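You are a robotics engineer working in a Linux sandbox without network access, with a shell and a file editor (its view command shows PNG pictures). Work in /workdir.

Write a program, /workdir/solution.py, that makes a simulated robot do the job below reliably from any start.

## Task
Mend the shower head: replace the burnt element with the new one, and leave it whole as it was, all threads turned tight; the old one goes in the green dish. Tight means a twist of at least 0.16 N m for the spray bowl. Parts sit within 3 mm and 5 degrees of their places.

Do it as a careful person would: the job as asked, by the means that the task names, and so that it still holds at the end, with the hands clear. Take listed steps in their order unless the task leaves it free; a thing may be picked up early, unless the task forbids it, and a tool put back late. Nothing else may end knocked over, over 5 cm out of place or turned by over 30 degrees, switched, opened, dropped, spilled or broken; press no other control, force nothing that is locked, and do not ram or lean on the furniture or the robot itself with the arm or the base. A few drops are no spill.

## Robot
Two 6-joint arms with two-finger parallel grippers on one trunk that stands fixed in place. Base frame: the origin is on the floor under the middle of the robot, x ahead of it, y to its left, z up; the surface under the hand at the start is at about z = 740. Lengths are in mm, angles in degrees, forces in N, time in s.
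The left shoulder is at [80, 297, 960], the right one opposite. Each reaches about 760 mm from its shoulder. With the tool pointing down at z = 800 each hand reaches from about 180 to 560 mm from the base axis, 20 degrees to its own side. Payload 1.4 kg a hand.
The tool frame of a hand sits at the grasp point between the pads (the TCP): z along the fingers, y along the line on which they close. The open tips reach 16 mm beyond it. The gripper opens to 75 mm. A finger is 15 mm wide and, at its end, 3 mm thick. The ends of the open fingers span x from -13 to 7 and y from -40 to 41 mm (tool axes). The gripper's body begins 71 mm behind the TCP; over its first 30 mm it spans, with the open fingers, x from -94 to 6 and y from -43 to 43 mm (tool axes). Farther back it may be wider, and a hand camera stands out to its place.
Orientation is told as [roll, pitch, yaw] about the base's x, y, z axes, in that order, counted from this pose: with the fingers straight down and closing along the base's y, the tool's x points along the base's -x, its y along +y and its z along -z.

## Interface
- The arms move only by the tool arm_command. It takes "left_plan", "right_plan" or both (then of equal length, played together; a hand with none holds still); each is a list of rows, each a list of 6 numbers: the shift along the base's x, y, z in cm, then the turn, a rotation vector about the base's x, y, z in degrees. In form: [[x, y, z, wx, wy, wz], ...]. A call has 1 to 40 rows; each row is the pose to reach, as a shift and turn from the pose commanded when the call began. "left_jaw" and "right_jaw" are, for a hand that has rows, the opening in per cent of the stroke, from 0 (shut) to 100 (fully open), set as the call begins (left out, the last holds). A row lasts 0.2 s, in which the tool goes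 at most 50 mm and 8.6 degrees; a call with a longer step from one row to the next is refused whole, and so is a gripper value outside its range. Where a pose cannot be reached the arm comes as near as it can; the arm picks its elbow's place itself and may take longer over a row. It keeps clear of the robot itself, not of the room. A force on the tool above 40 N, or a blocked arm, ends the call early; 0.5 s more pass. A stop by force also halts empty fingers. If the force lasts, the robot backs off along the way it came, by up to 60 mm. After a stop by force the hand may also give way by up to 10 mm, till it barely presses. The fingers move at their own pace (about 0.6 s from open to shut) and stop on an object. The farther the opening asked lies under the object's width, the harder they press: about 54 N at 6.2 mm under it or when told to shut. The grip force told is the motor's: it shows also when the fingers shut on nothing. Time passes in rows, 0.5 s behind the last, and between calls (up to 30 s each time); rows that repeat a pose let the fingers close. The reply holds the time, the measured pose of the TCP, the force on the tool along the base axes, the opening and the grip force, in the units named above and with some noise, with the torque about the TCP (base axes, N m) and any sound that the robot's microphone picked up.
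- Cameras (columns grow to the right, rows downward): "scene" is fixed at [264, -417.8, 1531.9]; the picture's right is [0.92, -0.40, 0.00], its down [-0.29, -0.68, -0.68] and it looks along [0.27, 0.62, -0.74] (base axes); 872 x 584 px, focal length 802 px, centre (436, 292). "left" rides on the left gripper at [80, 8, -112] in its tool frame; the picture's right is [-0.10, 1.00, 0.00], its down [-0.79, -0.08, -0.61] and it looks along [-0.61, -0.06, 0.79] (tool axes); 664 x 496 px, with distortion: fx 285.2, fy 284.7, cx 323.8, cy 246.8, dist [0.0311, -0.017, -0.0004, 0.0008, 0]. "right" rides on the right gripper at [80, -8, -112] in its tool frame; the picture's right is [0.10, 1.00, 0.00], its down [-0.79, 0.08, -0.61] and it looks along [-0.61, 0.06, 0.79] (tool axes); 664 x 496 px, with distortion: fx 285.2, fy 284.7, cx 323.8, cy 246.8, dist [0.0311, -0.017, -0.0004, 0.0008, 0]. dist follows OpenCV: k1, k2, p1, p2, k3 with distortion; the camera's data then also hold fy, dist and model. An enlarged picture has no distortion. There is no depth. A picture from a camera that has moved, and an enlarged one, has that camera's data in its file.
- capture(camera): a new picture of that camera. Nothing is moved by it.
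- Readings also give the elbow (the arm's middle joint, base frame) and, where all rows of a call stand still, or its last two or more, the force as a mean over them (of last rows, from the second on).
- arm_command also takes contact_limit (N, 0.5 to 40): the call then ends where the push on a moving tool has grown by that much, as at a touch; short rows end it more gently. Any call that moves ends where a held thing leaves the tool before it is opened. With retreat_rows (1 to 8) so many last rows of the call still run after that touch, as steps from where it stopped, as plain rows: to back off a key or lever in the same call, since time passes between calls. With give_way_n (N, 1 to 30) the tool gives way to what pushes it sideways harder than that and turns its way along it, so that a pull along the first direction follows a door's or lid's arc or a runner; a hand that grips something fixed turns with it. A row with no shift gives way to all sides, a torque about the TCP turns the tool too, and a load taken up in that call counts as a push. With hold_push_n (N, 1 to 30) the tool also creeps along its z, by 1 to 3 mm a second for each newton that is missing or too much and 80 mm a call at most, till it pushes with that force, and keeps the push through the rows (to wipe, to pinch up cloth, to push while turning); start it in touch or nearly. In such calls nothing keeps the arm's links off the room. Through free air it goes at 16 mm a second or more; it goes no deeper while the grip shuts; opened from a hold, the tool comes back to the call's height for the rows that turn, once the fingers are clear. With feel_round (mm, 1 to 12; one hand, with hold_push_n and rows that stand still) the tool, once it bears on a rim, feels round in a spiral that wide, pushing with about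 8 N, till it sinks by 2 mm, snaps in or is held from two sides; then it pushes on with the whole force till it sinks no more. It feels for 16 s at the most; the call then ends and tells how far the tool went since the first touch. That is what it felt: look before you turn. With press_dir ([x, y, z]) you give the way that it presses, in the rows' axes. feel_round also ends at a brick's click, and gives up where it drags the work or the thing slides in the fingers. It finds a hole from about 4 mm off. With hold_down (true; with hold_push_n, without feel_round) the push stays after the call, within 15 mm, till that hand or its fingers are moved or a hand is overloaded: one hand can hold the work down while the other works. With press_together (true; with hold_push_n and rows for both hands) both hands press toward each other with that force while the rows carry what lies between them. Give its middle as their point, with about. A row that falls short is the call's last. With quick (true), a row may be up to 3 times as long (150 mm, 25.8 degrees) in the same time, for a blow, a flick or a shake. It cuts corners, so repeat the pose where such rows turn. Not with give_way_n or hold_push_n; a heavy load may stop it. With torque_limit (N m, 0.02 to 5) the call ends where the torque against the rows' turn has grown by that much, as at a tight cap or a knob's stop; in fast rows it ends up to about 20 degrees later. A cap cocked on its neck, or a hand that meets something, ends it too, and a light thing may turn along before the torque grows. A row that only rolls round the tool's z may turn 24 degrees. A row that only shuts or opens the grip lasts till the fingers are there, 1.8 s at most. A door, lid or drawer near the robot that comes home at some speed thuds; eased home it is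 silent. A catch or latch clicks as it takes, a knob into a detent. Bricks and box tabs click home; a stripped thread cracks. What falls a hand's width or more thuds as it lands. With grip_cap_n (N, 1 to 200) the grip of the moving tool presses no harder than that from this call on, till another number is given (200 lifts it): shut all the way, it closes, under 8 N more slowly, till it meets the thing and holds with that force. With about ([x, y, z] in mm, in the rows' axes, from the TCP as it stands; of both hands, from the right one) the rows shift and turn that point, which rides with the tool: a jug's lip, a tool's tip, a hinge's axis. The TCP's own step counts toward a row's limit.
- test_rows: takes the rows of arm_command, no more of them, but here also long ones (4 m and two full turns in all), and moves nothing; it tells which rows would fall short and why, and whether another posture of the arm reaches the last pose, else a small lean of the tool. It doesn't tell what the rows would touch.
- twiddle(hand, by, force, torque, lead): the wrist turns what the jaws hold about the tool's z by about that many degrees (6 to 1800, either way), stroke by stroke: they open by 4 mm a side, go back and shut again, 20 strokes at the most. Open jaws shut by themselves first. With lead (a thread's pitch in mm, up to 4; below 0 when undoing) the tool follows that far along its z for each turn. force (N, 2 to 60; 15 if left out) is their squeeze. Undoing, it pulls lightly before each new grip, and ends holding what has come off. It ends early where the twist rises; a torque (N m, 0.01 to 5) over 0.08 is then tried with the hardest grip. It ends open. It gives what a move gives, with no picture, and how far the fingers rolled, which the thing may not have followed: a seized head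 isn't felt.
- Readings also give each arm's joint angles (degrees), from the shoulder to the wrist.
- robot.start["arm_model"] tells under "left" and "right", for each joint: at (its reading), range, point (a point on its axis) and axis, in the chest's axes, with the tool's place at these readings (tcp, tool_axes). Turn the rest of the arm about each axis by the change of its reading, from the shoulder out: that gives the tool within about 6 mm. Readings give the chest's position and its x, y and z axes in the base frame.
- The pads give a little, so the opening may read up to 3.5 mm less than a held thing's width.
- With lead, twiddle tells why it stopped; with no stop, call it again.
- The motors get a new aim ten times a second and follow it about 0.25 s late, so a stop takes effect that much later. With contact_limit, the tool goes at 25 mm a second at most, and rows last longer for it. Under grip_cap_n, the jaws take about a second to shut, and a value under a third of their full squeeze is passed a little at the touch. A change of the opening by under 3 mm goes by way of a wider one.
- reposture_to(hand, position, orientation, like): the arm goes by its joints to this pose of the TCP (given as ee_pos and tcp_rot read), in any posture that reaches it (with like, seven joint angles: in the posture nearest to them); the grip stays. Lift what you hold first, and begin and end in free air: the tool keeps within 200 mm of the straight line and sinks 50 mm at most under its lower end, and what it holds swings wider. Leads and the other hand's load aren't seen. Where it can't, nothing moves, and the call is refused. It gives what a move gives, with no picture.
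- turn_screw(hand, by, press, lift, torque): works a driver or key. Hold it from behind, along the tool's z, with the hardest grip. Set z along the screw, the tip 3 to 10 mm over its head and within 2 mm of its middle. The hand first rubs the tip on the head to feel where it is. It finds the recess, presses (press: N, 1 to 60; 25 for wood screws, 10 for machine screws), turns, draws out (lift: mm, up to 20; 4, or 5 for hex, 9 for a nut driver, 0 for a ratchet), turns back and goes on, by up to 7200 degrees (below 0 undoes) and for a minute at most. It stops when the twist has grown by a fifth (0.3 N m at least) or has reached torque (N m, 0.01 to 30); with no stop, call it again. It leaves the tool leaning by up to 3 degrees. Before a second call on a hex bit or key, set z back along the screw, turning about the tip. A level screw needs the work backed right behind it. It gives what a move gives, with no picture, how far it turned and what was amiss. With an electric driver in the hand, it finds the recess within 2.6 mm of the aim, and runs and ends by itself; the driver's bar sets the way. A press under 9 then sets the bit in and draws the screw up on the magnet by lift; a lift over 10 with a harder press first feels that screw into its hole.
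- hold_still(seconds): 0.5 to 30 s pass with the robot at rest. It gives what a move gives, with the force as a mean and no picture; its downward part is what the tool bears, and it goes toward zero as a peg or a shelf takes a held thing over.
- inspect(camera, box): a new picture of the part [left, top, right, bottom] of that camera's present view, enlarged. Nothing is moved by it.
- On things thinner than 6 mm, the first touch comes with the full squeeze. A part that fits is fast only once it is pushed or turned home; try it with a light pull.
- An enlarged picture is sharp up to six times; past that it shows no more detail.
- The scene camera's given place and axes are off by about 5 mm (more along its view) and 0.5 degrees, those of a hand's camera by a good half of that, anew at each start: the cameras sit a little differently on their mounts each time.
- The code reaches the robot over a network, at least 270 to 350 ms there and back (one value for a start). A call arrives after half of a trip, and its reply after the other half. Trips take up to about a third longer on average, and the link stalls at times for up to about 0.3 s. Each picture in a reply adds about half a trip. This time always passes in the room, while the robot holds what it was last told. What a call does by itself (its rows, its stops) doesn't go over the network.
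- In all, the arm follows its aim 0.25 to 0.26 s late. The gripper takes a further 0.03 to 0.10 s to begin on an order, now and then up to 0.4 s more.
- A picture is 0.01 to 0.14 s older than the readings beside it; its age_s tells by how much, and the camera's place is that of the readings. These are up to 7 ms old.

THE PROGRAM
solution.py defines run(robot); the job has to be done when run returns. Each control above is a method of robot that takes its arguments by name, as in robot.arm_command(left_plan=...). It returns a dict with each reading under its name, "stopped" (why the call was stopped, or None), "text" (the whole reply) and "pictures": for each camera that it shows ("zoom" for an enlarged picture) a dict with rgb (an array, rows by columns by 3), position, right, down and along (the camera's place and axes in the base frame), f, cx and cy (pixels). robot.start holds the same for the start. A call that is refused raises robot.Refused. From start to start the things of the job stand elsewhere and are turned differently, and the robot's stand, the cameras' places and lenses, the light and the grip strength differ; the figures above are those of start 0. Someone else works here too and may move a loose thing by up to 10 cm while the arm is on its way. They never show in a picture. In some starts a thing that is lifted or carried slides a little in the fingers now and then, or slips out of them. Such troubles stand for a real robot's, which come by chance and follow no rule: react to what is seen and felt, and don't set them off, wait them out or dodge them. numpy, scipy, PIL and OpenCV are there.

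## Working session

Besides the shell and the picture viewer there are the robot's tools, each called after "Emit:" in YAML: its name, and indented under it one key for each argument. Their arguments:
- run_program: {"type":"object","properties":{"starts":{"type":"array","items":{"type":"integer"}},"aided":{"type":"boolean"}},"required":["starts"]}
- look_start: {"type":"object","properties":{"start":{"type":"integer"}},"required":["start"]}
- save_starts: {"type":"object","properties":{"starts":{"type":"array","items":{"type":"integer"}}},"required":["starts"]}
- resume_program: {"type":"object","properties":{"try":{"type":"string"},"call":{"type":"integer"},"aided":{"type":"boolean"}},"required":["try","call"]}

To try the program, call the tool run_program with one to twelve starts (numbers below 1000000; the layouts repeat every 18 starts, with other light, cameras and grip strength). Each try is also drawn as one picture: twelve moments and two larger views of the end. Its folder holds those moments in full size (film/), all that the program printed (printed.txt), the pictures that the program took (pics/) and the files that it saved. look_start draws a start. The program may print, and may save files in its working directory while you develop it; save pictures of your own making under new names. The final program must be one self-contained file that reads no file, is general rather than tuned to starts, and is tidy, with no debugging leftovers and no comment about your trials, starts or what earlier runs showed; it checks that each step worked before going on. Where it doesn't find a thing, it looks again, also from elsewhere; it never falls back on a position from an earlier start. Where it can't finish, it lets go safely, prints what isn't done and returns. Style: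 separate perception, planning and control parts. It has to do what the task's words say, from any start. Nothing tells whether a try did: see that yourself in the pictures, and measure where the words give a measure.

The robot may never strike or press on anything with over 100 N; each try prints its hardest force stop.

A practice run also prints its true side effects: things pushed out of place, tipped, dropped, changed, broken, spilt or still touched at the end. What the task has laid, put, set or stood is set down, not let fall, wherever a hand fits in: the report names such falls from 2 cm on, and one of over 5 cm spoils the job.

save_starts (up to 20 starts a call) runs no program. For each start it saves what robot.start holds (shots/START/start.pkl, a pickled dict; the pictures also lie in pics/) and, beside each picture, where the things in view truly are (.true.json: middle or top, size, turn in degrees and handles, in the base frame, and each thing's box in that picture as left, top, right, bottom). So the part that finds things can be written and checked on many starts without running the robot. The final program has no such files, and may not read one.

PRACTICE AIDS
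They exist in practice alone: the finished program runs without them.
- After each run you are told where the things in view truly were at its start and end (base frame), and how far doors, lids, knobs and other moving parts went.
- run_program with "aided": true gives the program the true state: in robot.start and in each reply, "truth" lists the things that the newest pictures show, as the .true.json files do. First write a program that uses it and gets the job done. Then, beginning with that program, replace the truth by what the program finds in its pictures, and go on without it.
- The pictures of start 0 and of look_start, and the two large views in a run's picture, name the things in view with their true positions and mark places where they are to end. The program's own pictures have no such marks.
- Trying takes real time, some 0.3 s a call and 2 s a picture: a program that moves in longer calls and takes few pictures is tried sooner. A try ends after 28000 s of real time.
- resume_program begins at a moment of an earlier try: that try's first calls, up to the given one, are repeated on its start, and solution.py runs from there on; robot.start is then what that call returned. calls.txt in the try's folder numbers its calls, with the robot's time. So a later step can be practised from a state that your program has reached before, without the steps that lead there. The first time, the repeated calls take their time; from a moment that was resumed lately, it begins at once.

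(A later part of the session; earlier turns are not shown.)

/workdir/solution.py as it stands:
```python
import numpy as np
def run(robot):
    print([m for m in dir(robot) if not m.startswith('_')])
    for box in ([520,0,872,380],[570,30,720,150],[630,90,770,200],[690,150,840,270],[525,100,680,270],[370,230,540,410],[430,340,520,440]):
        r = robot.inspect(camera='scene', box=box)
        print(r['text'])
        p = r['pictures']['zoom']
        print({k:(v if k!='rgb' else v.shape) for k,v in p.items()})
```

Emit:
run_program:
  starts: [0]
  aided: true

```text
start 0: the program ran to its end; ended at 4 s after 7 calls; force stops 0; side effects: none; picture: runs/002_start0/film.png
truly, at the start (base frame, mm): new element middle [519.0, 87.0, 776.0], turned 66.0 degrees; spray bowl middle [525.0, 190.0, 824.0], turned -90.0 degrees; scrap dish top [504.0, -55.0, 756.0], turned 143.0 degrees; green dish middle [504.0, -55.0, 763.0], turned 143.0 degrees; shower housing middle [556.0, 190.0, 774.0], turned -90.0 degrees; shower work board middle [585.0, 190.0, 761.0], turned -90.0 degrees
truly, at the end (base frame, mm): new element middle [519.0, 87.0, 776.0], turned 66.0 degrees; spray bowl middle [525.0, 190.0, 824.0], turned -90.0 degrees; scrap dish top [504.0, -55.0, 756.0], turned 143.0 degrees; green dish middle [504.0, -55.0, 763.0], turned 143.0 degrees; shower housing middle [556.0, 190.0, 774.0], turned -90.0 degrees; shower work board middle [585.0, 190.0, 761.0], turned -90.0 degrees
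['Refused', 'start']
1.54 times; it has an f, cx and cy of its own
{'position': array([ 264. , -417.8, 1531.9]), 'right': array([ 0.9171, -0.3986,  0.    ]), 'down': array([-0.2935, -0.6753, -0.6766]), 'along': array([ 0.2697,  0.6205, -0.7364]), 'f': 1233.0, 'cx': 201.9, 'cy': 448.8, 'age_s': 0.044, 'rgb': (584, 872, 3)}
4.87 times; it has an f, cx and cy of its own
{'position': array([ 264. , -417.8, 1531.9]), 'right': array([ 0.9171, -0.3986,  0.    ]), 'down': array([-0.2935, -0.6753, -0.6766]), 'along': array([ 0.2697,  0.6205, -0.7364]), 'f': 3904.3, 'cx': -581.1, 'cy': 1275.1, 'age_s': 0.019, 'rgb': (584, 872, 3)}
5.31 times; it has an f, cx and cy of its own
{'position': array([ 264. , -417.8, 1531.9]), 'right': array([ 0.9171, -0.3986,  0.    ]), 'down': array([-0.2935, -0.6753, -0.6766]), 'along': array([ 0.2697,  0.6205, -0.7364]), 'f': 4259.3, 'cx': -965.6, 'cy': 1072.4, 'age_s': 0.047, 'rgb': (584, 872, 3)}
4.87 times; it has an f, cx and cy of its own
{'position': array([ 264. , -417.8, 1531.9]), 'right': array([ 0.9171, -0.3986,  0.    ]), 'down': array([-0.2935, -0.6753, -0.6766]), 'along': array([ 0.2697,  0.6205, -0.7364]), 'f': 3904.3, 'cx': -1165.1, 'cy': 691.1, 'age_s': 0.042, 'rgb': (584, 872, 3)}
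3.44 times; it has an f, cx and cy of its own
{'position': array([ 264. , -417.8, 1531.9]), 'right': array([ 0.9171, -0.3986,  0.    ]), 'down': array([-0.2935, -0.6753, -0.6766]), 'along': array([ 0.2697,  0.6205, -0.7364]), 'f': 2756.0, 'cx': -136.0, 'cy': 659.6, 'age_s': 0.047, 'rgb': (584, 872, 3)}
3.24 times; it has an f, cx and cy of its own
{'position': array([ 264. , -417.8, 1531.9]), 'right': array([ 0.9171, -0.3986,  0.    ]), 'down': array([-0.2935, -0.6753, -0.6766]), 'along': array([ 0.2697,  0.6205, -0.7364]), 'f': 2602.9, 'cx': 374.4, 'cy': 201.2, 'age_s': 0.045, 'rgb': (584, 872, 3)}
5.84 times; it has an f, cx and cy of its own
{'position': array([ 264. , -417.8, 1531.9]), 'right': array([ 0.9171, -0.3986,  0.    ]), 'down': array([-0.2935, -0.6753, -0.6766]), 'along': array([ 0.2697,  0.6205, -0.7364]), 'f': 4685.2, 'cx': 208.2, 'cy': -280.3, 'age_s': 0.033, 'rgb': (584, 872, 3)}
```

```bash
cd /workdir; ls -R runs | head -60; cat runs/002_start0/calls.txt; cat runs/002_start0/pics/001*.json
```

```text
runs:
002_start0

runs/002_start0:
calls.txt
film
film.png
pics
printed.txt
solution.py

runs/002_start0/film:
00_0s.png
01_0s.png
02_0s.png
03_0s.png
04_0s.png
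05_0s.png
06_4s.png
07_4s.png
08_4s.png
09_4s.png
10_4s.png
11_4s.png

runs/002_start0/pics:
000_left.json
000_left.png
000_right.json
000_right.png
000_scene.json
000_scene.png
001_zoom.json
001_zoom.png
002_zoom.json
002_zoom.png
003_zoom.json
003_zoom.png
004_zoom.json
004_zoom.png
005_zoom.json
005_zoom.png
006_zoom.json
006_zoom.png
007_zoom.json
007_zoom.png
1 0.3 s inspect
2 0.8 s inspect
3 1.3 s inspect
4 1.8 s inspect
5 2.4 s inspect
6 2.9 s inspect
7 3.4 s inspect
{"position": [264.0, -417.8, 1531.9], "right": [0.9171, -0.3986, 0.0], "down": [-0.2935, -0.6753, -0.6766], "along": [0.2697, 0.6205, -0.7364], "f": 1233.0, "cx": 201.9, "cy": 448.8, "age_s": 0.044}
```

View /workdir/runs/002_start0/pics/001_zoom.png

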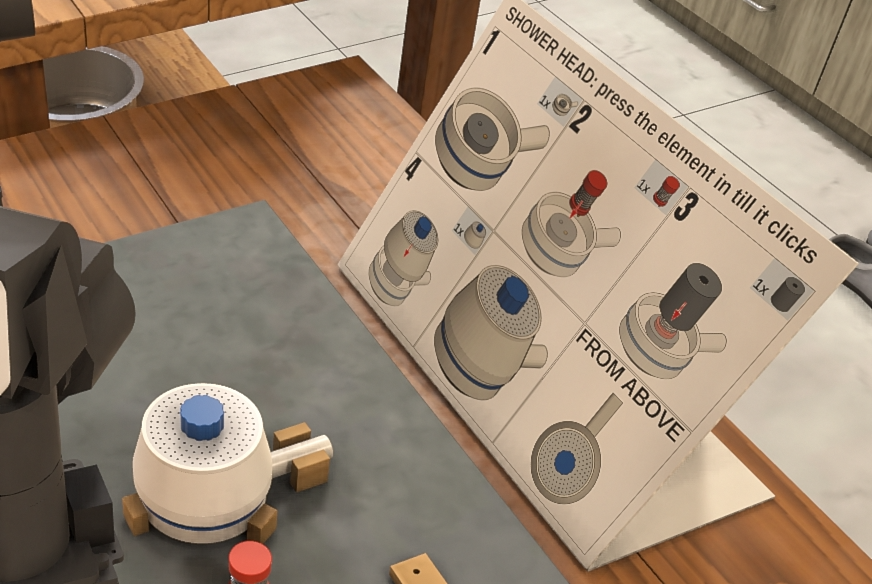

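```bash
cd /workdir; cat > mont.py <<'EOF'
import sys
from PIL import Image, ImageDraw
def mont(files, out, cols=2, w=None, label=True):
    ims=[Image.open(f).convert('RGB') for f in files]
    if w is None: w=max(i.width for i in ims)
    ims=[i.resize((w,int(i.height*w/i.width)),Image.LANCZOS) if i.width!=w else i for i in ims]
    h=max(i.height for i in ims)
    rows=(len(ims)+cols-1)//cols
    W=Image.new('RGB',(cols*w,rows*h))
    for k,i in enumerate(ims):
        if label:
            ImageDraw.Draw(i).text((3,3),'/'.join(files[k].split('/')[-3:]),fill=(255,255,0))
        W.paste(i,((k%cols)*w,(k//cols)*h))
    W.save(out)
if __name__=='__main__':
    mont(sys.argv[4:], sys.argv[1], int(sys.argv[2]), int(sys.argv[3]) or None)
EOF
python3 mont.py pics/m.png 2 800 runs/002_start0/pics/00[2-7]_zoom.png
```

```text
(no output)
```

View /workdir/pics/m.png

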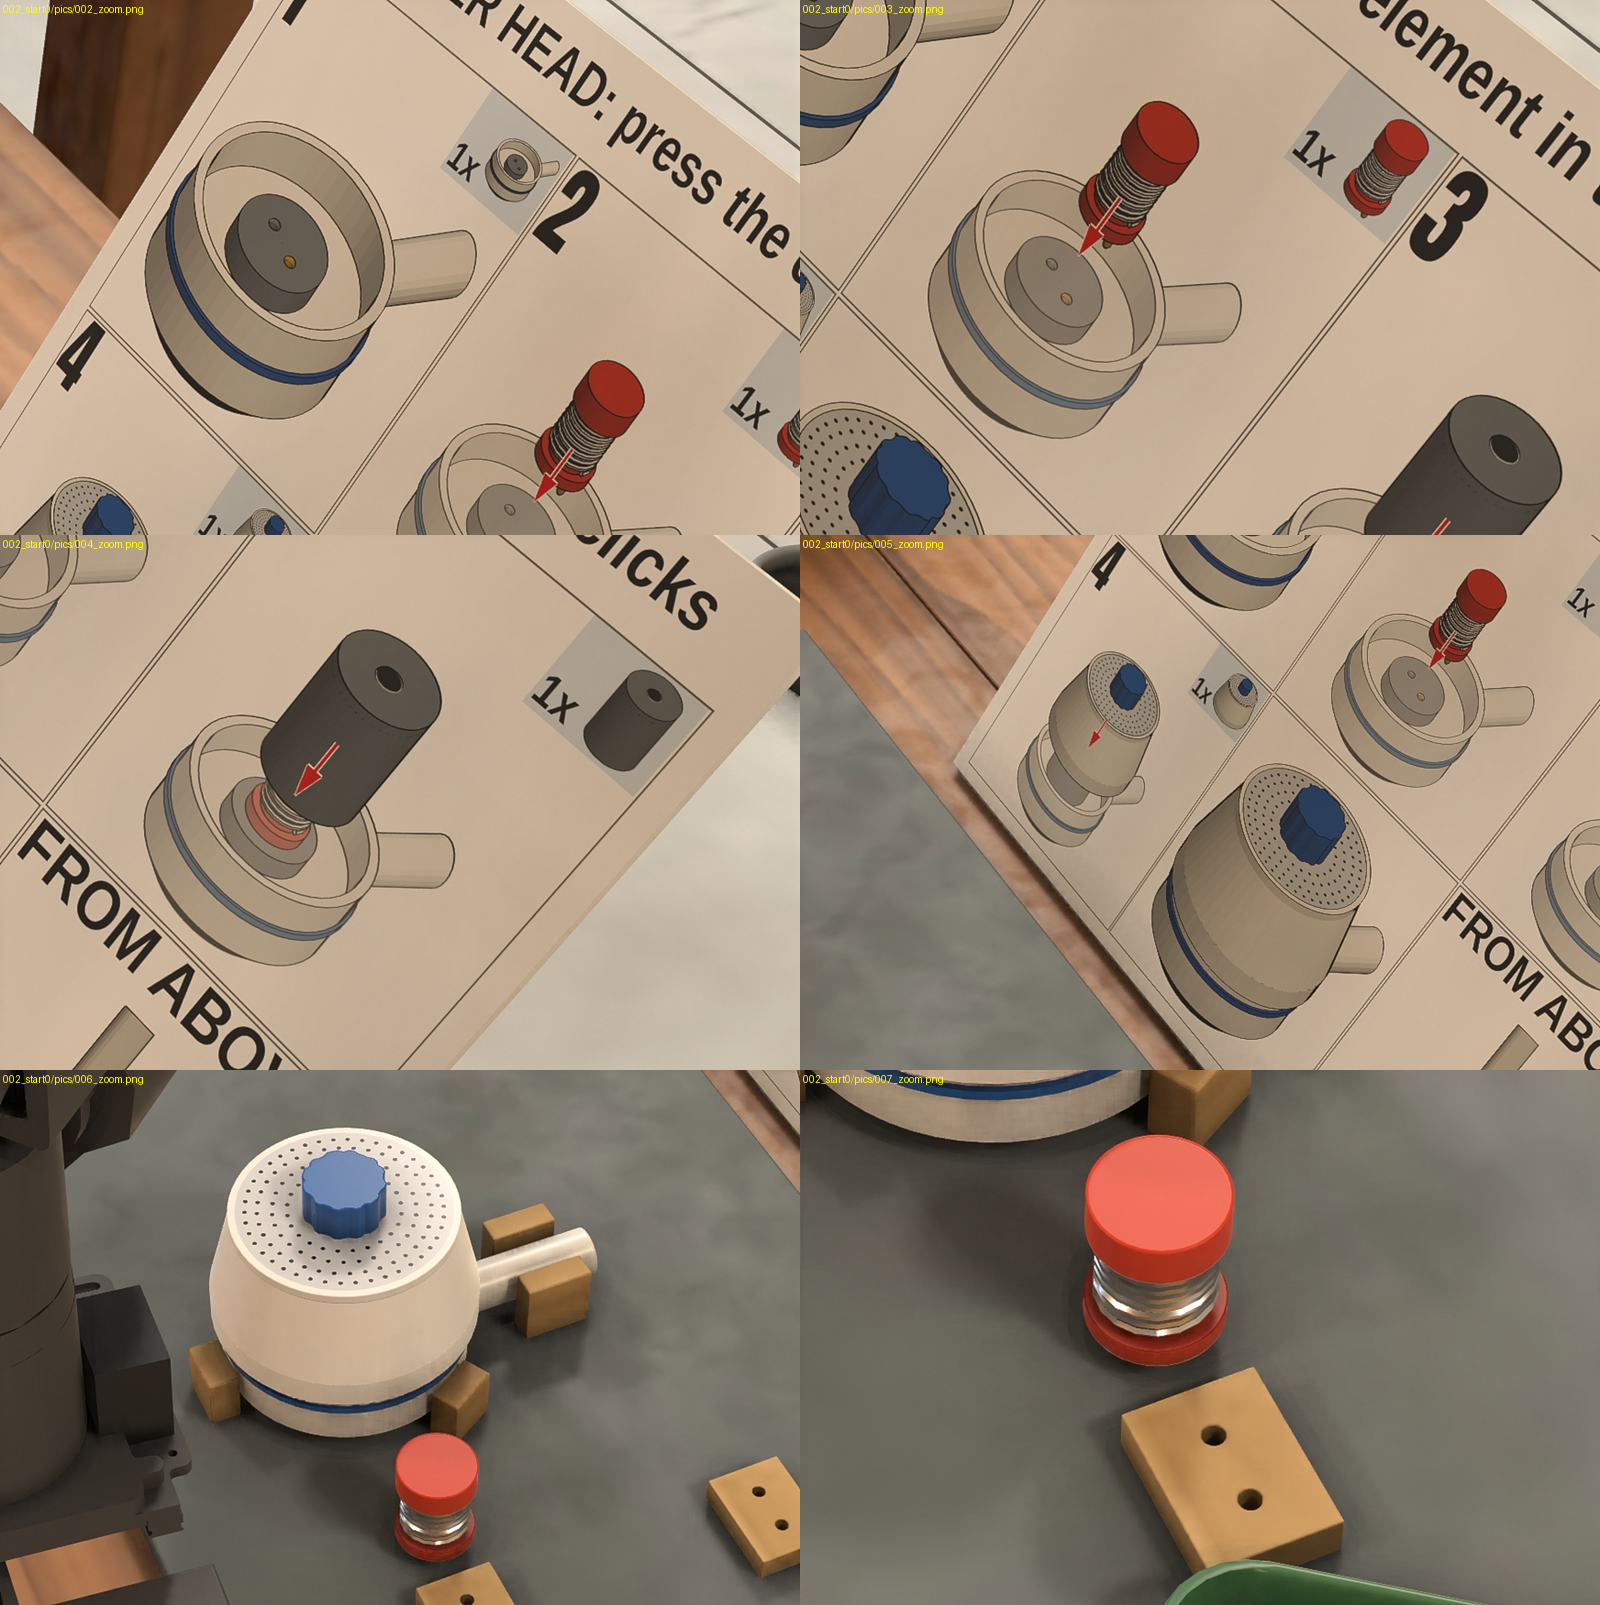

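```bash
cd /workdir; cat > kin.py <<'EOF'
import numpy as np, pickle
from scipy.spatial.transform import Rotation as Rot
from scipy.optimize import least_squares
R0=np.diag([-1.,1,-1])
class Kin:
    def __init__(s,m,chest=(0,0,960)):
        idx=[i for i in range(7) if np.linalg.norm(m['axis'][i])>0.5]
        s.idx=idx
        s.at=np.array(m['at'])[idx]; s.rng=np.array(m['range'])[idx]
        s.pt=np.array(m['point'])[idx]+chest; s.ax=np.array(m['axis'])[idx]
        s.ax/=np.linalg.norm(s.ax,axis=1)[:,None]
        s.tcp=np.array(m['tcp'])+chest; s.R=np.array(m['tool_axes']).T
    def fk(s,q):
        R=np.eye(3);t=np.zeros(3)
        for i in range(6):
            Ri=Rot.from_rotvec(s.ax[i]*np.radians(q[i]-s.at[i])).as_matrix()
            ti=s.pt[i]-Ri@s.pt[i]
            t=R@ti+t;R=R@Ri
        return R@s.tcp+t,R@s.R
    def ik(s,p,R,q0=None):
        def f(q):
            a,B=s.fk(q)
            return np.r_[a-p,Rot.from_matrix(B@R.T).as_rotvec()*300]
        q0=s.at if q0 is None else q0
        r=least_squares(f,np.clip(q0,s.rng[:,0]+1e-3,s.rng[:,1]-1e-3),bounds=(s.rng[:,0],s.rng[:,1]))
        return r.x,np.linalg.norm(r.fun)
def Rz(a): return Rot.from_euler('z',a,degrees=True).as_matrix()
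if __name__=='__main__':
    d=pickle.load(open('shots/0/start.pkl','rb'))
    for h in ('left','right'):
        k=Kin(d['arm_model'][h])
        print(h,np.linalg.norm(np.diff(k.pt,axis=0),axis=1))
        for xy in [(525,240),(525,190),(525,140),(525,90),(525,40),(475,140),(475,240),(610,122),(579,16),(560,0),(525,-225),(525,-125),(525,-25)]:
            for z in (780,850,920):
                ok=[]
                for yaw in range(-180,180,10):
                    q0=k.at.copy(); 
                    best=None
                    q0[5]=np.clip(k.at[5]+(yaw if h=='left' else -yaw),-117,117)
                    q,e=k.ik(np.array([*xy,z]),Rz(yaw)@R0,q0)
                    ok.append('#' if e<0.5 else ('+' if e<5 else '.'))
                print(h,xy,z,''.join(ok[:18]),''.join(ok[18:]))
EOF
time python3 kin.py
```

```text
left [ 45.51691993 263.98070005 252.21310434  83.91722112  52.94799335]
left (525, 240) 780 .....############# ############......
left (525, 240) 850 .....############# ############......
left (525, 240) 920 .....######+...... ......+#####......
left (525, 190) 780 .....############# ###########+......
left (525, 190) 850 .....##########+++ +##########+......
left (525, 190) 920 .....####+........ ......+####+......
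left (525, 140) 780 ....###########+++ +##########.......
left (525, 140) 850 ....#######+...... ...+#######.......
left (525, 140) 920 ....###+.......... ........+##.......
left (525, 90) 780 ....######+....... ...+######........
left (525, 90) 850 ....####+......... .....+####........
left (525, 90) 920 ....+............. ..................
left (525, 40) 780 ...###+........... ......+###........
left (525, 40) 850 ...##............. ........+#........
left (525, 40) 920 .................. ..................
left (475, 140) 780 ....############## ###########.......
left (475, 140) 850 ....############## ###########.......
left (475, 140) 920 ....##########++++ +##########.......
left (475, 240) 780 .....############# ############......
left (475, 240) 850 .....############# ############......
left (475, 240) 920 .....############# ############......
left (610, 122) 780 .................. ..................
left (610, 122) 850 .................. ..................
left (610, 122) 920 .................. ..................
left (579, 16) 780 .................. ..................
left (579, 16) 850 .................. ..................
left (579, 16) 920 .................. ..................
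left (560, 0) 780 .................. ..................
left (560, 0) 850 .................. ..................
left (560, 0) 920 .................. ..................
left (525, -225) 780 .................. ..................
left (525, -225) 850 .................. ..................
left (525, -225) 920 .................. ..................
left (525, -125) 780 .................. ..................
left (525, -125) 850 .................. ..................
left (525, -125) 920 .................. ..................
left (525, -25) 780 .................. ..................
left (525, -25) 850 .................. ..................
left (525, -25) 920 .................. ..................
right [ 45.53965305 264.01374964 252.28101395  83.82487698  53.015941  ]
right (525, 240) 780 .................. ..................
right (525, 240) 850 .................. ..................
right (525, 240) 920 .................. ..................
right (525, 190) 780 .................. ..................
right (525, 190) 850 .................. ..................
right (525, 190) 920 .................. ..................
right (525, 140) 780 .................. ..................
right (525, 140) 850 .................. ..................
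right (525, 140) 920 .................. ..................
right (525, 90) 780 .................. ..................
right (525, 90) 850 .................. ..................
right (525, 90) 920 .................. ..................
right (525, 40) 780 .................. ..................
right (525, 40) 850 .................. ..................
right (525, 40) 920 .................. ..................
right (475, 140) 780 .................. ..................
right (475, 140) 850 .................. ..................
right (475, 140) 920 .................. ..................
right (475, 240) 780 .................. ..................
right (475, 240) 850 .................. ..................
right (475, 240) 920 .................. ..................
right (610, 122) 780 .................. ..................
right (610, 122) 850 .................. ..................
right (610, 122) 920 .................. ..................
right (579, 16) 780 .................. ..................
right (579, 16) 850 .................. ..................
right (579, 16) 920 .................. ..................
right (560, 0) 780 .................. ..................
right (560, 0) 850 .................. ..................
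right (560, 0) 920 .................. ..................
right (525, -225) 780 .......########### ##############....
right (525, -225) 850 .......########### ##############....
right (525, -225) 920 .......#####+..... ........+#####....
right (525, -125) 780 ........#########+ +...++#########...
right (525, -125) 850 ........######+... ........+######...
right (525, -125) 920 ........##+....... ............+##...
right (525, -25) 780 .........##+...... .............+##..
right (525, -25) 850 .........#........ ...............+..
right (525, -25) 920 .................. ..................
real	2m43.152s
user	2m42.595s
sys	0m0.207s
```

```bash
cd /workdir; mkdir -p dev; cat > dev/lib0.py <<'EOF'
import numpy as np, pickle, time, json
from scipy.spatial.transform import Rotation as Rot
np.set_printoptions(precision=2,suppress=True,linewidth=160)
R0=np.diag([-1.,1,-1])
def Rz(a): return Rot.from_euler('z',a,degrees=True).as_matrix()
def Ry(a): return Rot.from_euler('y',a,degrees=True).as_matrix()
def Rx(a): return Rot.from_euler('x',a,degrees=True).as_matrix()
def ori(yaw,lean=0): return Rz(yaw)@Ry(-lean)@R0
def rv(R): return np.degrees(Rot.from_matrix(R).as_rotvec())
def Rv(v): return Rot.from_rotvec(np.radians(v)).as_matrix()
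LOG=[]
class Bot:
    def __init__(s,robot):
        s.r=robot; s.last=dict(robot.start); s.n=0
        s.cmd={h:s.pose(h) for h in ('left','right')}
    def pose(s,h):
        return np.array(s.last[h+'_ee_pos'],float), Rot.from_euler('xyz',s.last[h+'_tcp_rot'],degrees=True).as_matrix()@R0
    def call(s,name,quiet=False,**kw):
        r=getattr(s.r,name)(**kw); s.n+=1
        s.last.update({k:v for k,v in r.items()})
        LOG.append((s.n,name,kw,{k:v for k,v in r.items() if k!='pictures'}))
        return r
    def show(s,h,tag=''):
        L=s.last
        print(f"[{s.n}] t={L['time']} {tag} {h} p={L[h+'_ee_pos']} r={L[h+'_tcp_rot']} F={L[h+'_wrist_force']} T={L[h+'_torque']} w={L[h+'_width']} g={L[h+'_grasp_force']} q={L[h+'_joint angles']} stop={L['stopped']} pics={list(L.get('pictures',{}))}")
    def extra(s):
        for l in s.last['text'].split('\n'):
            if not l.startswith(('left_','right_','time','chest')): print('    >',l)
    def rel(s,h,d,w=(0,0,0),step=30,astep=7,hold=0,jaw=None,tag='',**kw):
        d=np.array(d,float);w=np.array(w,float)
        n=max(1,int(np.ceil(max(np.linalg.norm(d)/step,np.linalg.norm(w)/astep))))
        rows=[list(np.r_[d/10*i/n,w*i/n]) for i in range(1,n+1)]
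        rows+=[rows[-1]]*hold
        kw[h+'_plan']=[[float(x) for x in r] for r in rows]
        if jaw is not None: kw[h+'_jaw']=jaw
        r=s.call('arm_command',**kw)
        p,R=s.cmd[h]; s.cmd[h]=(p+d,Rv(w)@R)
        s.show(h,tag); s.extra()
        return r
    def goto(s,h,p,R,**kw):
        cp,cR=s.pose(h)
        return s.rel(h,np.array(p)-cp,rv(R@cR.T),**kw)
    def truth(s):
        t=s.last.get('truth')
        return {o['name']:o for o in (t['things'] if isinstance(t,dict) else t)}
    def save(s):
        pickle.dump(LOG,open('log.pkl','wb'))
def proj(c,P):
    d=np.asarray(P,float)-c['position']
    z=d@c['along']
    return np.stack([c['cx']+c['f']*(d@c['right'])/z,c['cy']+c['f']*(d@c['down'])/z],-1)
EOF
cat > dev/e1.py <<'EOF'
def run(robot):
    b=Bot(robot); T=b.truth(); print(robot.start['truth'])
    c=np.array(T['spray bowl']['centre'])
    h='left'
    b.goto(h,[c[0]-40,c[1],940],ori(0),hold=1); print(b.cmd[h][0],b.last.keys())
    b.goto(h,[c[0]-40,c[1],940],ori(0),hold=1); print(b.cmd[h][0])
    b.call('capture',camera=h)
    b.goto(h,[c[0],c[1],900],ori(0),hold=1); print(b.cmd[h][0])
    b.goto(h,[c[0],c[1],900],ori(0),hold=1); print(b.cmd[h][0])
    b.call('capture',camera=h); print(b.last['text'], b.last.get('truth'))
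    b.call('inspect',camera=h,box=[200,130,460,330]); print(b.last['text'])
    b.call('inspect',camera=h,box=[0,0,664,496]); print(b.last['text'])
    b.call('capture',camera='scene')
    b.save()
EOF
cat dev/lib0.py dev/e1.py > solution.py
```

```text
(no output)
```

Emit:
run_program:
  starts: [15]
  aided: true

```text
start 15: the program ran to its end; ended at 8 s after 9 calls; force stops 0; side effects: none; picture: runs/003_start15/film.png
truly, at the start (base frame, mm): new element middle [532.0, 87.0, 776.0], turned 104.0 degrees; spray bowl middle [475.0, 190.0, 824.0], turned -90.0 degrees; scrap dish top [475.0, -75.0, 756.0], turned -90.0 degrees; shower housing middle [507.0, 190.0, 774.0], turned -90.0 degrees; green dish middle [475.0, -75.0, 763.0], turned -90.0 degrees; shower work board middle [535.0, 190.0, 761.0], turned -90.0 degrees
truly, at the end (base frame, mm): new element middle [532.0, 87.0, 776.0], turned 104.0 degrees; spray bowl middle [475.0, 190.0, 824.0], turned -90.0 degrees; scrap dish top [475.0, -75.0, 756.0], turned -90.0 degrees; shower housing middle [507.0, 190.0, 774.0], turned -90.0 degrees; shower work board middle [535.0, 190.0, 761.0], turned -90.0 degrees; green dish middle [475.0, -75.0, 763.0], turned -90.0 degrees; shower leaflet middle [830.0, 196.0, 873.0], turned -89.0 degrees
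 -0.6] F=[-4.4, 1.0, -0.7] T=[-0.05, 0.01, -0.02] w=75.1 g=0.0 q=[14.7, 37.0, 0.0, 64.3, 78.0, 89.7, 14.1] stop=None pics=[]
    > left joints allow a turn about the tool's z of: [140.0, -100.0]
[435. 190. 940.] dict_keys(['stopped', 'text', 'time', 'left_ee_pos', 'left_tcp_rot', 'left_wrist_force', 'left_torque', 'left_width', 'left_grasp_force', 'left_joint angles', 'left_elbow', 'right_ee_pos', 'right_tcp_rot', 'right_wrist_force', 'right_torque', 'right_width', 'right_grasp_force', 'right_joint angles', 'right_elbow', 'chest position', 'chest axes', 'truth', 'pictures', 'arm_model', "left joints allow a turn about the tool's z of"])
[2] t=3.1  left p=[434.8, 189.3, 940.7] r=[0.0, 0.1, 0.0] F=[-4.7, 1.9, -1.4] T=[-0.03, -0.01, -0.03] w=75.1 g=0.2 q=[14.8, 37.7, 0.0, 63.4, 79.0, 89.9, 14.8] stop=None pics=[]
    > left joints allow a turn about the tool's z of: [140.0, -100.0]
[434.4 190.2 939.1]
[4] t=5.0  left p=[472.4, 189.7, 899.3] r=[0.1, 0.5, 0.8] F=[-5.4, 1.3, -1.5] T=[-0.01, 0.03, 0.05] w=75.1 g=0.0 q=[13.5, 49.1, 0.0, 53.2, 78.2, 90.0, 14.3] stop=None pics=[]
    > left joints allow a turn about the tool's z of: [130.0, -100.0]
[474.6 190.9 898.4]
[5] t=6.1  left p=[476.7, 189.1, 900.4] r=[0.1, -0.2, 0.2] F=[-4.0, 1.1, -0.9] T=[-0.03, 0.0, 0.01] w=75.1 g=0.0 q=[13.6, 49.6, 0.0, 52.0, 78.3, 90.1, 13.8] stop=None pics=[]
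    > left joints allow a turn about the tool's z of: [130.0, -100.0]
[477.2 191.2 899.1]
taken [{'name': 'new element', 'centre': [532.0, 87.0, 776.0], 'size': [32.0, 32.0, 49.0], 'yaw': 104.0, 'tilt': 0, 'foot_top_z': [752.0, 801.0]}, {'name': 'spray bowl', 'centre': [475.0, 190.0, 824.0], 'size': [112.0, 112.0, 72.0], 'yaw': -90.0, 'tilt': 0, 'foot_top_z': [788.0, 860.0]}, {'name': 'scrap dish', 'top': [475.0, -75.0, 756.0], 'size': [104.0, 104.0], 'yaw': -90.0}, {'name': 'shower housing', 'centre': [507.0, 190.0, 774.0], 'size': [104.0, 167.0, 45.0], 'yaw': -90.0, 'tilt': 0, 'foot_top_z': [752.0, 797.0]}, {'name': 'shower work board', 'centre': [535.0, 190.0, 761.0], 'size': [720.0, 340.0, 42.0], 'yaw': -90.0, 'tilt': 0, 'foot_top_z': [740.0, 782.0]}, {'name': 'green dish', 'centre': [475.0, -75.0, 763.0], 'size': [110.0, 110.0, 22.0], 'yaw': -90.0, 'tilt': 0, 'foot_top_z': [752.0, 774.0]}, {'name': 'shower leaflet', 'centre': [830.0, 196.0, 873.0], 'size': [420.0, 193.0, 265.0], 'yaw': -89.0, 'tilt': 0, 'foot_top_z': [740.0, 1005.0]}]
2.50 times; it has an f, cx and cy of its own
0.99 times; it has an f, cx and cy of its own
```

```bash
cd /workdir; R=runs/003_start15; cat $R/printed.txt | cut -c1-250 | head -8; ls $R $R/pics; cat $R/calls.txt; cat $R/pics/00[678]*.json; python3 mont.py pics/m.png 2 800 $R/pics/00[1-9]*.png
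```

```text
[{'name': 'new element', 'centre': [532.0, 87.0, 776.0], 'size': [32.0, 32.0, 49.0], 'yaw': 104.0, 'tilt': 0, 'foot_top_z': [752.0, 801.0]}, {'name': 'spray bowl', 'centre': [475.0, 190.0, 824.0], 'size': [112.0, 112.0, 72.0], 'yaw': -90.0, 'tilt': 0
[1] t=1.9  left p=[435.6, 189.8, 940.9] r=[-0.4, -0.6, -0.6] F=[-4.4, 1.0, -0.7] T=[-0.05, 0.01, -0.02] w=75.1 g=0.0 q=[14.7, 37.0, 0.0, 64.3, 78.0, 89.7, 14.1] stop=None pics=[]
    > left joints allow a turn about the tool's z of: [140.0, -100.0]
[435. 190. 940.] dict_keys(['stopped', 'text', 'time', 'left_ee_pos', 'left_tcp_rot', 'left_wrist_force', 'left_torque', 'left_width', 'left_grasp_force', 'left_joint angles', 'left_elbow', 'right_ee_pos', 'right_tcp_rot', 'right_wrist_force', 'right
[2] t=3.1  left p=[434.8, 189.3, 940.7] r=[0.0, 0.1, 0.0] F=[-4.7, 1.9, -1.4] T=[-0.03, -0.01, -0.03] w=75.1 g=0.2 q=[14.8, 37.7, 0.0, 63.4, 79.0, 89.9, 14.8] stop=None pics=[]
    > left joints allow a turn about the tool's z of: [140.0, -100.0]
[434.4 190.2 939.1]
[4] t=5.0  left p=[472.4, 189.7, 899.3] r=[0.1, 0.5, 0.8] F=[-5.4, 1.3, -1.5] T=[-0.01, 0.03, 0.05] w=75.1 g=0.0 q=[13.5, 49.1, 0.0, 53.2, 78.2, 90.0, 14.3] stop=None pics=[]
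runs/003_start15:
calls.txt
film
film.png
log.pkl
pics
printed.txt
solution.py

runs/003_start15/pics:
000_left.json
000_left.png
000_right.json
000_right.png
000_scene.json
000_scene.png
003_left.json
003_left.png
007_left.json
007_left.png
008_zoom.json
008_zoom.png
009_zoom.json
009_zoom.png
010_scene.json
010_scene.png
1 1.9 s arm_command
2 3.1 s arm_command
3 3.4 s capture
4 5.0 s arm_command
5 6.1 s arm_command
6 6.4 s capture
7 6.8 s inspect
8 7.3 s inspect
9 7.7 s capture
{"position": [397.0, 196.5, 1011.9], "right": [0.0958, 0.9954, 0.0026], "down": [0.7845, -0.0771, 0.6152], "along": [0.6126, -0.0569, -0.7883], "f": 285.2, "cx": 323.8, "cy": 246.8, "fy": 284.7, "dist": [0.0311, -0.017, -0.0004, 0.0008, 0], "model": "radial", "age_s": 0.052}{"position": [397.0, 196.5, 1011.9], "right": [0.0958, 0.9954, 0.0026], "down": [0.7845, -0.0772, 0.6152], "along": [0.6126, -0.057, -0.7883], "f": 711.8, "cx": 317.0, "cy": 290.3, "age_s": 0.047}
```

View /workdir/pics/m.png

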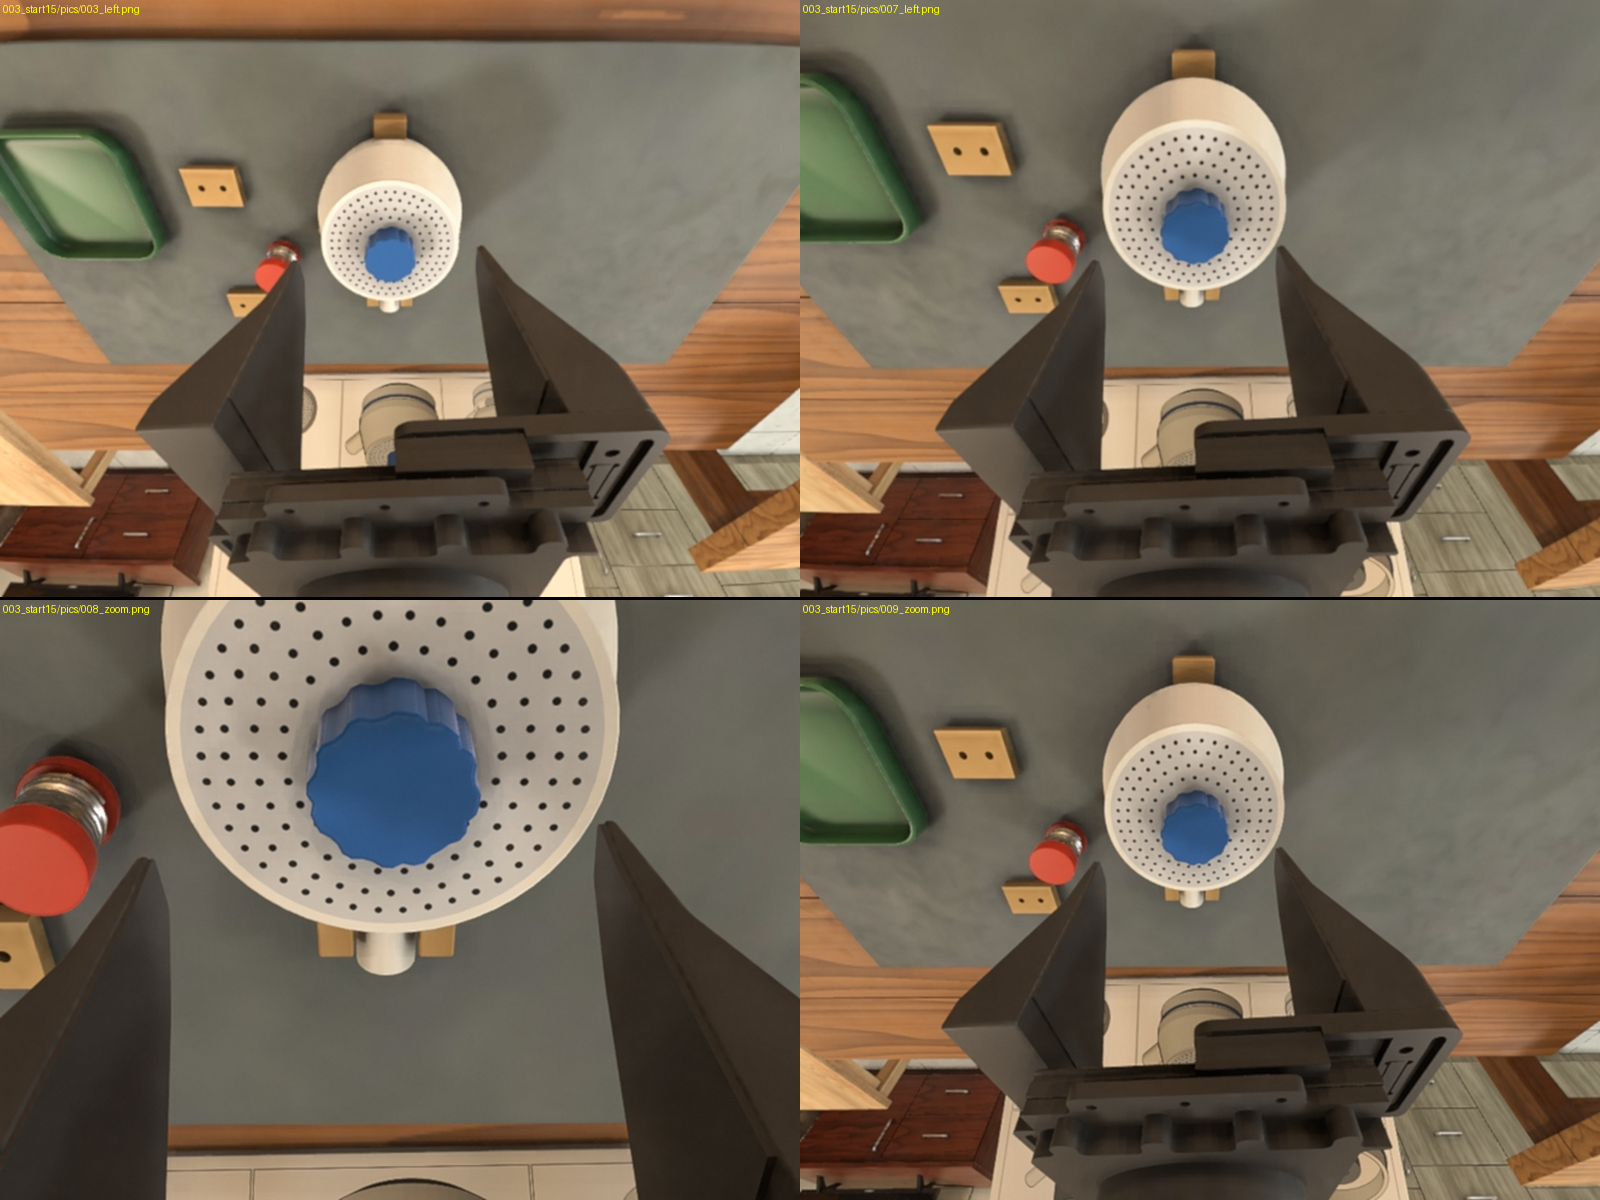

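```bash
cd /workdir; cat > dev/vu.py <<'EOF'
import numpy as np, json, cv2, pickle
from PIL import Image
np.set_printoptions(precision=2,suppress=True,linewidth=160)
def load(f):
    c=json.load(open(f.replace('.png','.json')))
    for k in ('position','right','down','along','dist'):
        if k in c: c[k]=np.array(c[k],float)
    c['rgb']=np.array(Image.open(f).convert('RGB'))
    return c
def proj(c,P):
    d=np.asarray(P,float)-c['position']
    z=d@c['along']; x=(d@c['right'])/z; y=(d@c['down'])/z
    if 'dist' in c:
        k1,k2,p1,p2,k3=c['dist']; r2=x*x+y*y; g=1+k1*r2+k2*r2*r2+k3*r2**3
        x,y=x*g+2*p1*x*y+p2*(r2+2*x*x),y*g+p1*(r2+2*y*y)+2*p2*x*y
    return np.stack([c['cx']+c['f']*x,c['cy']+c.get('fy',c['f'])*y],-1)
def circ(c,r,n=90):
    a=np.linspace(0,2*np.pi,n)
    return np.asarray(c,float)+r*np.stack([np.cos(a),np.sin(a),0*a],-1)
def draw(im,pts,col=(0,255,0),closed=False):
    cv2.polylines(im,[np.round(np.asarray(pts)*16).astype(np.int32)],closed,col,1,cv2.LINE_AA,4)
EOF
cat > /tmp/a.py <<'EOF'
import sys; sys.path.insert(0,'/workdir/dev')
from vu import *
out=[]
for f in ['003_left','007_left','008_zoom','010_scene']:
    c=load(f'runs/003_start15/pics/{f}.png'); im=c['rgb'].copy()
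    for ce,r in [((475,190,860),16),((475,190,844),45),((475,190,788),56),((532,87,801),16)]:
        draw(im,proj(c,circ(ce,r)))
    Image.fromarray(im).save(f'/tmp/o{f}.png')
EOF
python3 /tmp/a.py; python3 mont.py pics/m.png 2 700 /tmp/o003_left.png /tmp/o007_left.png /tmp/o008_zoom.png /tmp/o010_scene.png
```

```text
(no output)
```

View /workdir/pics/m.png

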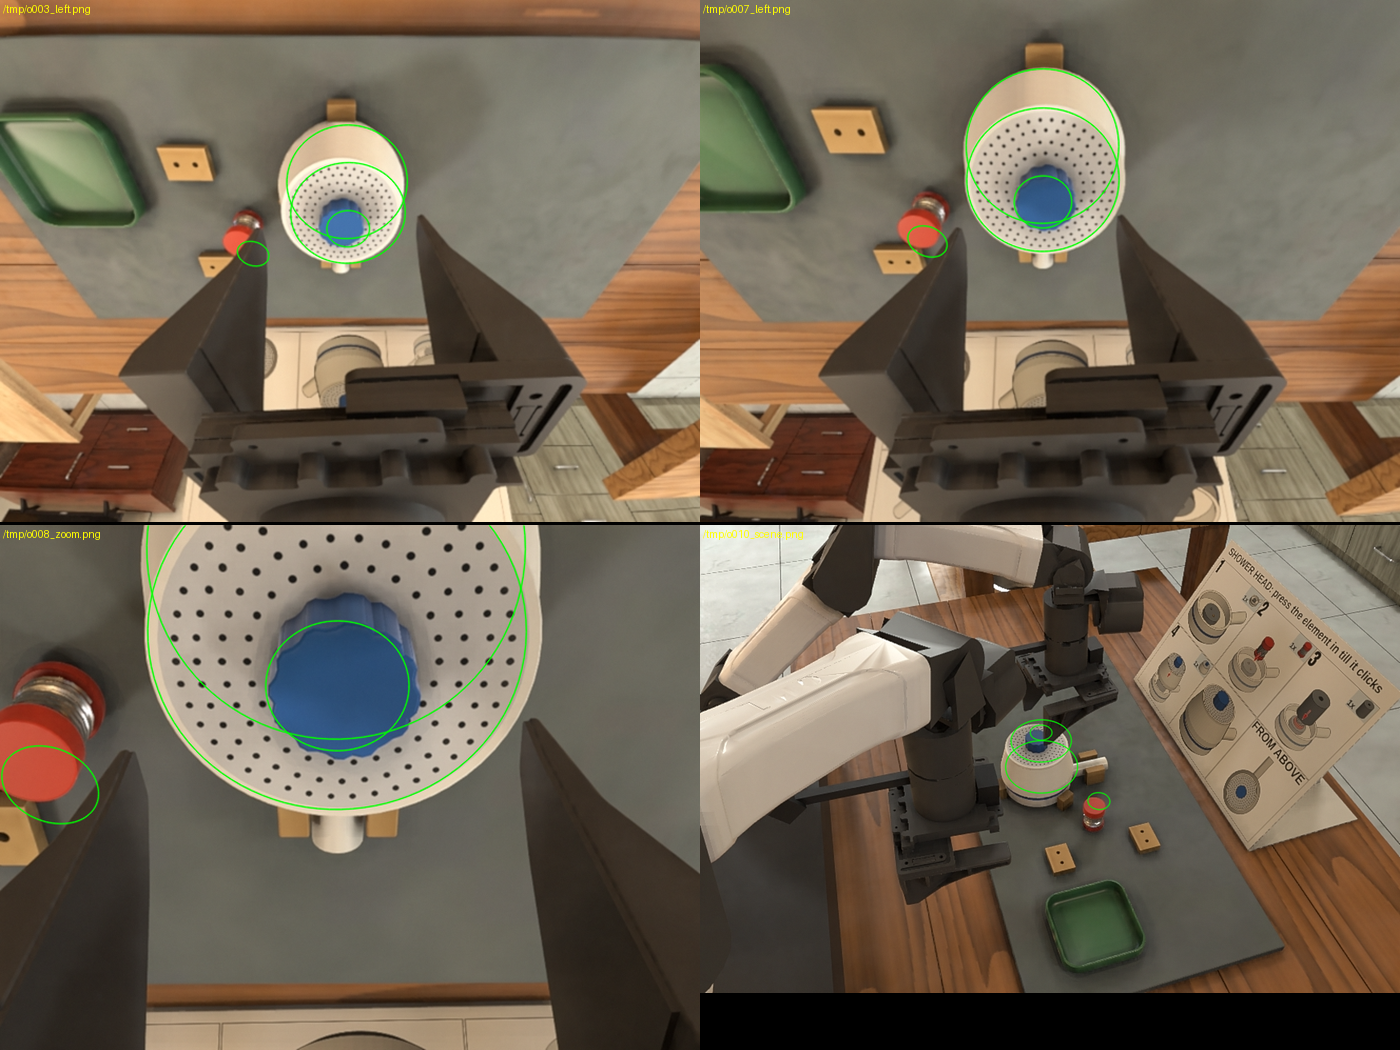

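```bash
cd /workdir; cat > dev/e2.py <<'EOF'
def run(robot):
    b=Bot(robot); T=b.truth()
    c=np.array(T['spray bowl']['centre'])
    h='left'
    b.goto('right',[230,-250,950],ori(0),hold=0)
    b.goto(h,[c[0]-40,c[1],940],ori(0),hold=1)
    b.goto(h,[c[0],c[1],885],ori(0),hold=1,jaw=62)
    b.goto(h,[c[0],c[1],880],ori(0),hold=1)
    b.call('inspect',camera=h,box=[200,130,460,330])
    b.rel(h,[0,0,-30],step=3,contact_limit=5,tag='touch')
    b.call('inspect',camera=h,box=[200,130,460,330])
    b.rel(h,[0,0,3],hold=1)
    b.rel(h,[0,0,0],hold=4,jaw=0,grip_cap_n=30)
    b.call('inspect',camera=h,box=[200,130,460,330])
    for i in range(3):
        b.call('twiddle',hand=h,by=-360,force=40,lead=-3); b.show(h,'twiddle'); b.extra()
        b.call('inspect',camera=h,box=[200,130,460,330])
        b.call('inspect',camera='scene',box=[380,160,520,330]); print(b.truth().get('spray bowl'))
        if b.last['left_grasp_force']>5: break
    b.save()
EOF
cat dev/lib0.py dev/e2.py > solution.py
```

```text
(no output)
```

Emit:
run_program:
  starts: [15]
  aided: true

```text
start 15: the program ran to its end; ended at 222 s after 19 calls; force stops 0; side effects: none; picture: runs/004_start15/film.png
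truly, at the start (base frame, mm): new element middle [532.0, 87.0, 776.0], turned 104.0 degrees; spray bowl middle [475.0, 190.0, 824.0], turned -90.0 degrees; scrap dish top [475.0, -75.0, 756.0], turned -90.0 degrees; shower housing middle [507.0, 190.0, 774.0], turned -90.0 degrees; green dish middle [475.0, -75.0, 763.0], turned -90.0 degrees; shower work board middle [535.0, 190.0, 761.0], turned -90.0 degrees
truly, at the end (base frame, mm): new element middle [532.0, 87.0, 776.0], turned 104.0 degrees; spray bowl middle [474.0, 190.0, 831.0], turned 16.0 degrees; scrap dish top [475.0, -75.0, 756.0], turned -90.0 degrees; shower housing middle [506.0, 190.0, 774.0], turned -90.0 degrees; shower work board middle [535.0, 190.0, 761.0], turned -90.0 degrees; green dish middle [475.0, -75.0, 763.0], turned -90.0 degrees; shower leaflet middle [830.0, 196.0, 873.0], turned -89.0 degrees
> left joints allow a turn about the tool's z of: [130.0, -100.0]
[4] t=6.9  left p=[475.6, 189.6, 879.4] r=[0.1, 0.2, 0.4] F=[2.7, -0.7, 0.8] T=[0.01, 0.02, 0.03] w=47.1 g=0.0 q=[13.5, 49.8, 0.0, 56.5, 73.9, 90.1, 13.9] stop=None pics=[]
    > left joints allow a turn about the tool's z of: [130.0, -100.0]
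[6] t=10.0 touch left p=[476.7, 189.0, 860.0] r=[-0.2, -0.1, 0.3] F=[-5.3, 1.1, 0.0] T=[-0.01, -0.02, -0.03] w=47.1 g=0.0 q=[13.5, 50.1, 0.0, 60.2, 69.5, 89.9, 13.8] stop=stopped in row 10 (left hand): the force on the tool changed by as much as was asked; the commanded pose now lies on the row's line, as far along as the tool got pics=[]
    > left joints allow a turn about the tool's z of: [130.0, -100.0]
    > stopped in row 10 (left hand): the force on the tool changed by as much as was asked; the commanded pose now lies on the row's line, as far along as the tool got
[8] t=11.6  left p=[477.3, 188.5, 861.2] r=[-0.1, -0.3, 0.2] F=[-3.9, 1.2, -1.0] T=[-0.04, 0.03, 0.05] w=47.1 g=0.0 q=[13.6, 50.1, 0.0, 60.0, 69.6, 90.0, 13.8] stop=None pics=[]
    > left joints allow a turn about the tool's z of: [130.0, -100.0]
[9] t=13.8  left p=[477.6, 190.4, 861.0] r=[0.4, -0.3, -0.1] F=[-5.9, 1.6, -0.5] T=[-0.04, 0.06, -0.03] w=33.0 g=29.0 q=[13.5, 50.2, 0.0, 59.8, 69.8, 90.4, 13.5] stop=None pics=[]
    > left joints allow a turn about the tool's z of: [130.0, -100.0]
[11] t=75.9 twiddle left p=[468.8, 184.6, 864.4] r=[-1.4, 0.5, 79.1] F=[-1.1, 0.5, -1.2] T=[0.03, 0.01, 0.04] w=51.0 g=0.1 q=[9.6, 36.0, 0.0, 83.8, 58.9, 89.4, 88.7] stop=None pics=[]
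    > fingers rolled: -261.0
    > strokes: 6
{'name': 'spray bowl', 'centre': [475.0, 191.0, 826.0], 'size': [112.0, 112.0, 72.0], 'yaw': 145.0, 'tilt': 0, 'foot_top_z': [790.0, 862.0]}
[14] t=149.0 twiddle left p=[466.7, 181.2, 868.9] r=[-1.4, 0.6, 75.0] F=[-1.5, 0.6, 0.7] T=[0.03, -0.02, 0.05] w=51.8 g=0.1 q=[10.1, 36.1, 0.0, 82.5, 60.1, 89.3, 85.1] stop=None pics=[]
    > fingers rolled: -288.0
    > strokes: 6
{'name': 'spray bowl', 'centre': [475.0, 190.0, 828.0], 'size': [112.0, 112.0, 72.0], 'yaw': 64.0, 'tilt': 0, 'foot_top_z': [792.0, 864.0]}
[17] t=221.2 twiddle left p=[469.5, 185.7, 873.7] r=[-2.5, 1.6, 80.8] F=[-1.8, 1.5, -0.4] T=[-0.02, 0.0, 0.01] w=51.0 g=0.0 q=[9.1, 34.3, 0.0, 84.6, 58.6, 88.4, 89.9] stop=None pics=[]
    > fingers rolled: -322.0
    > strokes: 6
{'name': 'spray bowl', 'centre': [474.0, 190.0, 831.0], 'size': [112.0, 112.0, 72.0], 'yaw': 16.0, 'tilt': 0, 'foot_top_z': [795.0, 867.0]}
```

```bash
cd /workdir; R=runs/004_start15; ls $R/pics/*.png;  python3 mont.py pics/m.png 3 600 $(ls $R/pics/*zoom.png | head -9)
cat > dev/e3.py <<'EOF'
def run(robot):
    b=Bot(robot); h='left'
    for i in range(3):
        b.call('twiddle',hand=h,by=-360,force=40,lead=-3); b.show(h,'twiddle'); b.extra()
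        b.call('inspect',camera='scene',box=[380,160,520,330]); print(b.truth().get('spray bowl'))
        if b.last['left_grasp_force']>5: break
    b.save()
EOF
cat dev/lib0.py dev/e3.py > solution.py
```

```text
runs/004_start15/pics/000_left.png
runs/004_start15/pics/000_right.png
runs/004_start15/pics/000_scene.png
runs/004_start15/pics/006_zoom.png
runs/004_start15/pics/008_zoom.png
runs/004_start15/pics/012_zoom.png
runs/004_start15/pics/015_zoom.png
runs/004_start15/pics/016_zoom.png
runs/004_start15/pics/019_zoom.png
runs/004_start15/pics/020_zoom.png
runs/004_start15/pics/023_zoom.png
runs/004_start15/pics/024_zoom.png
```

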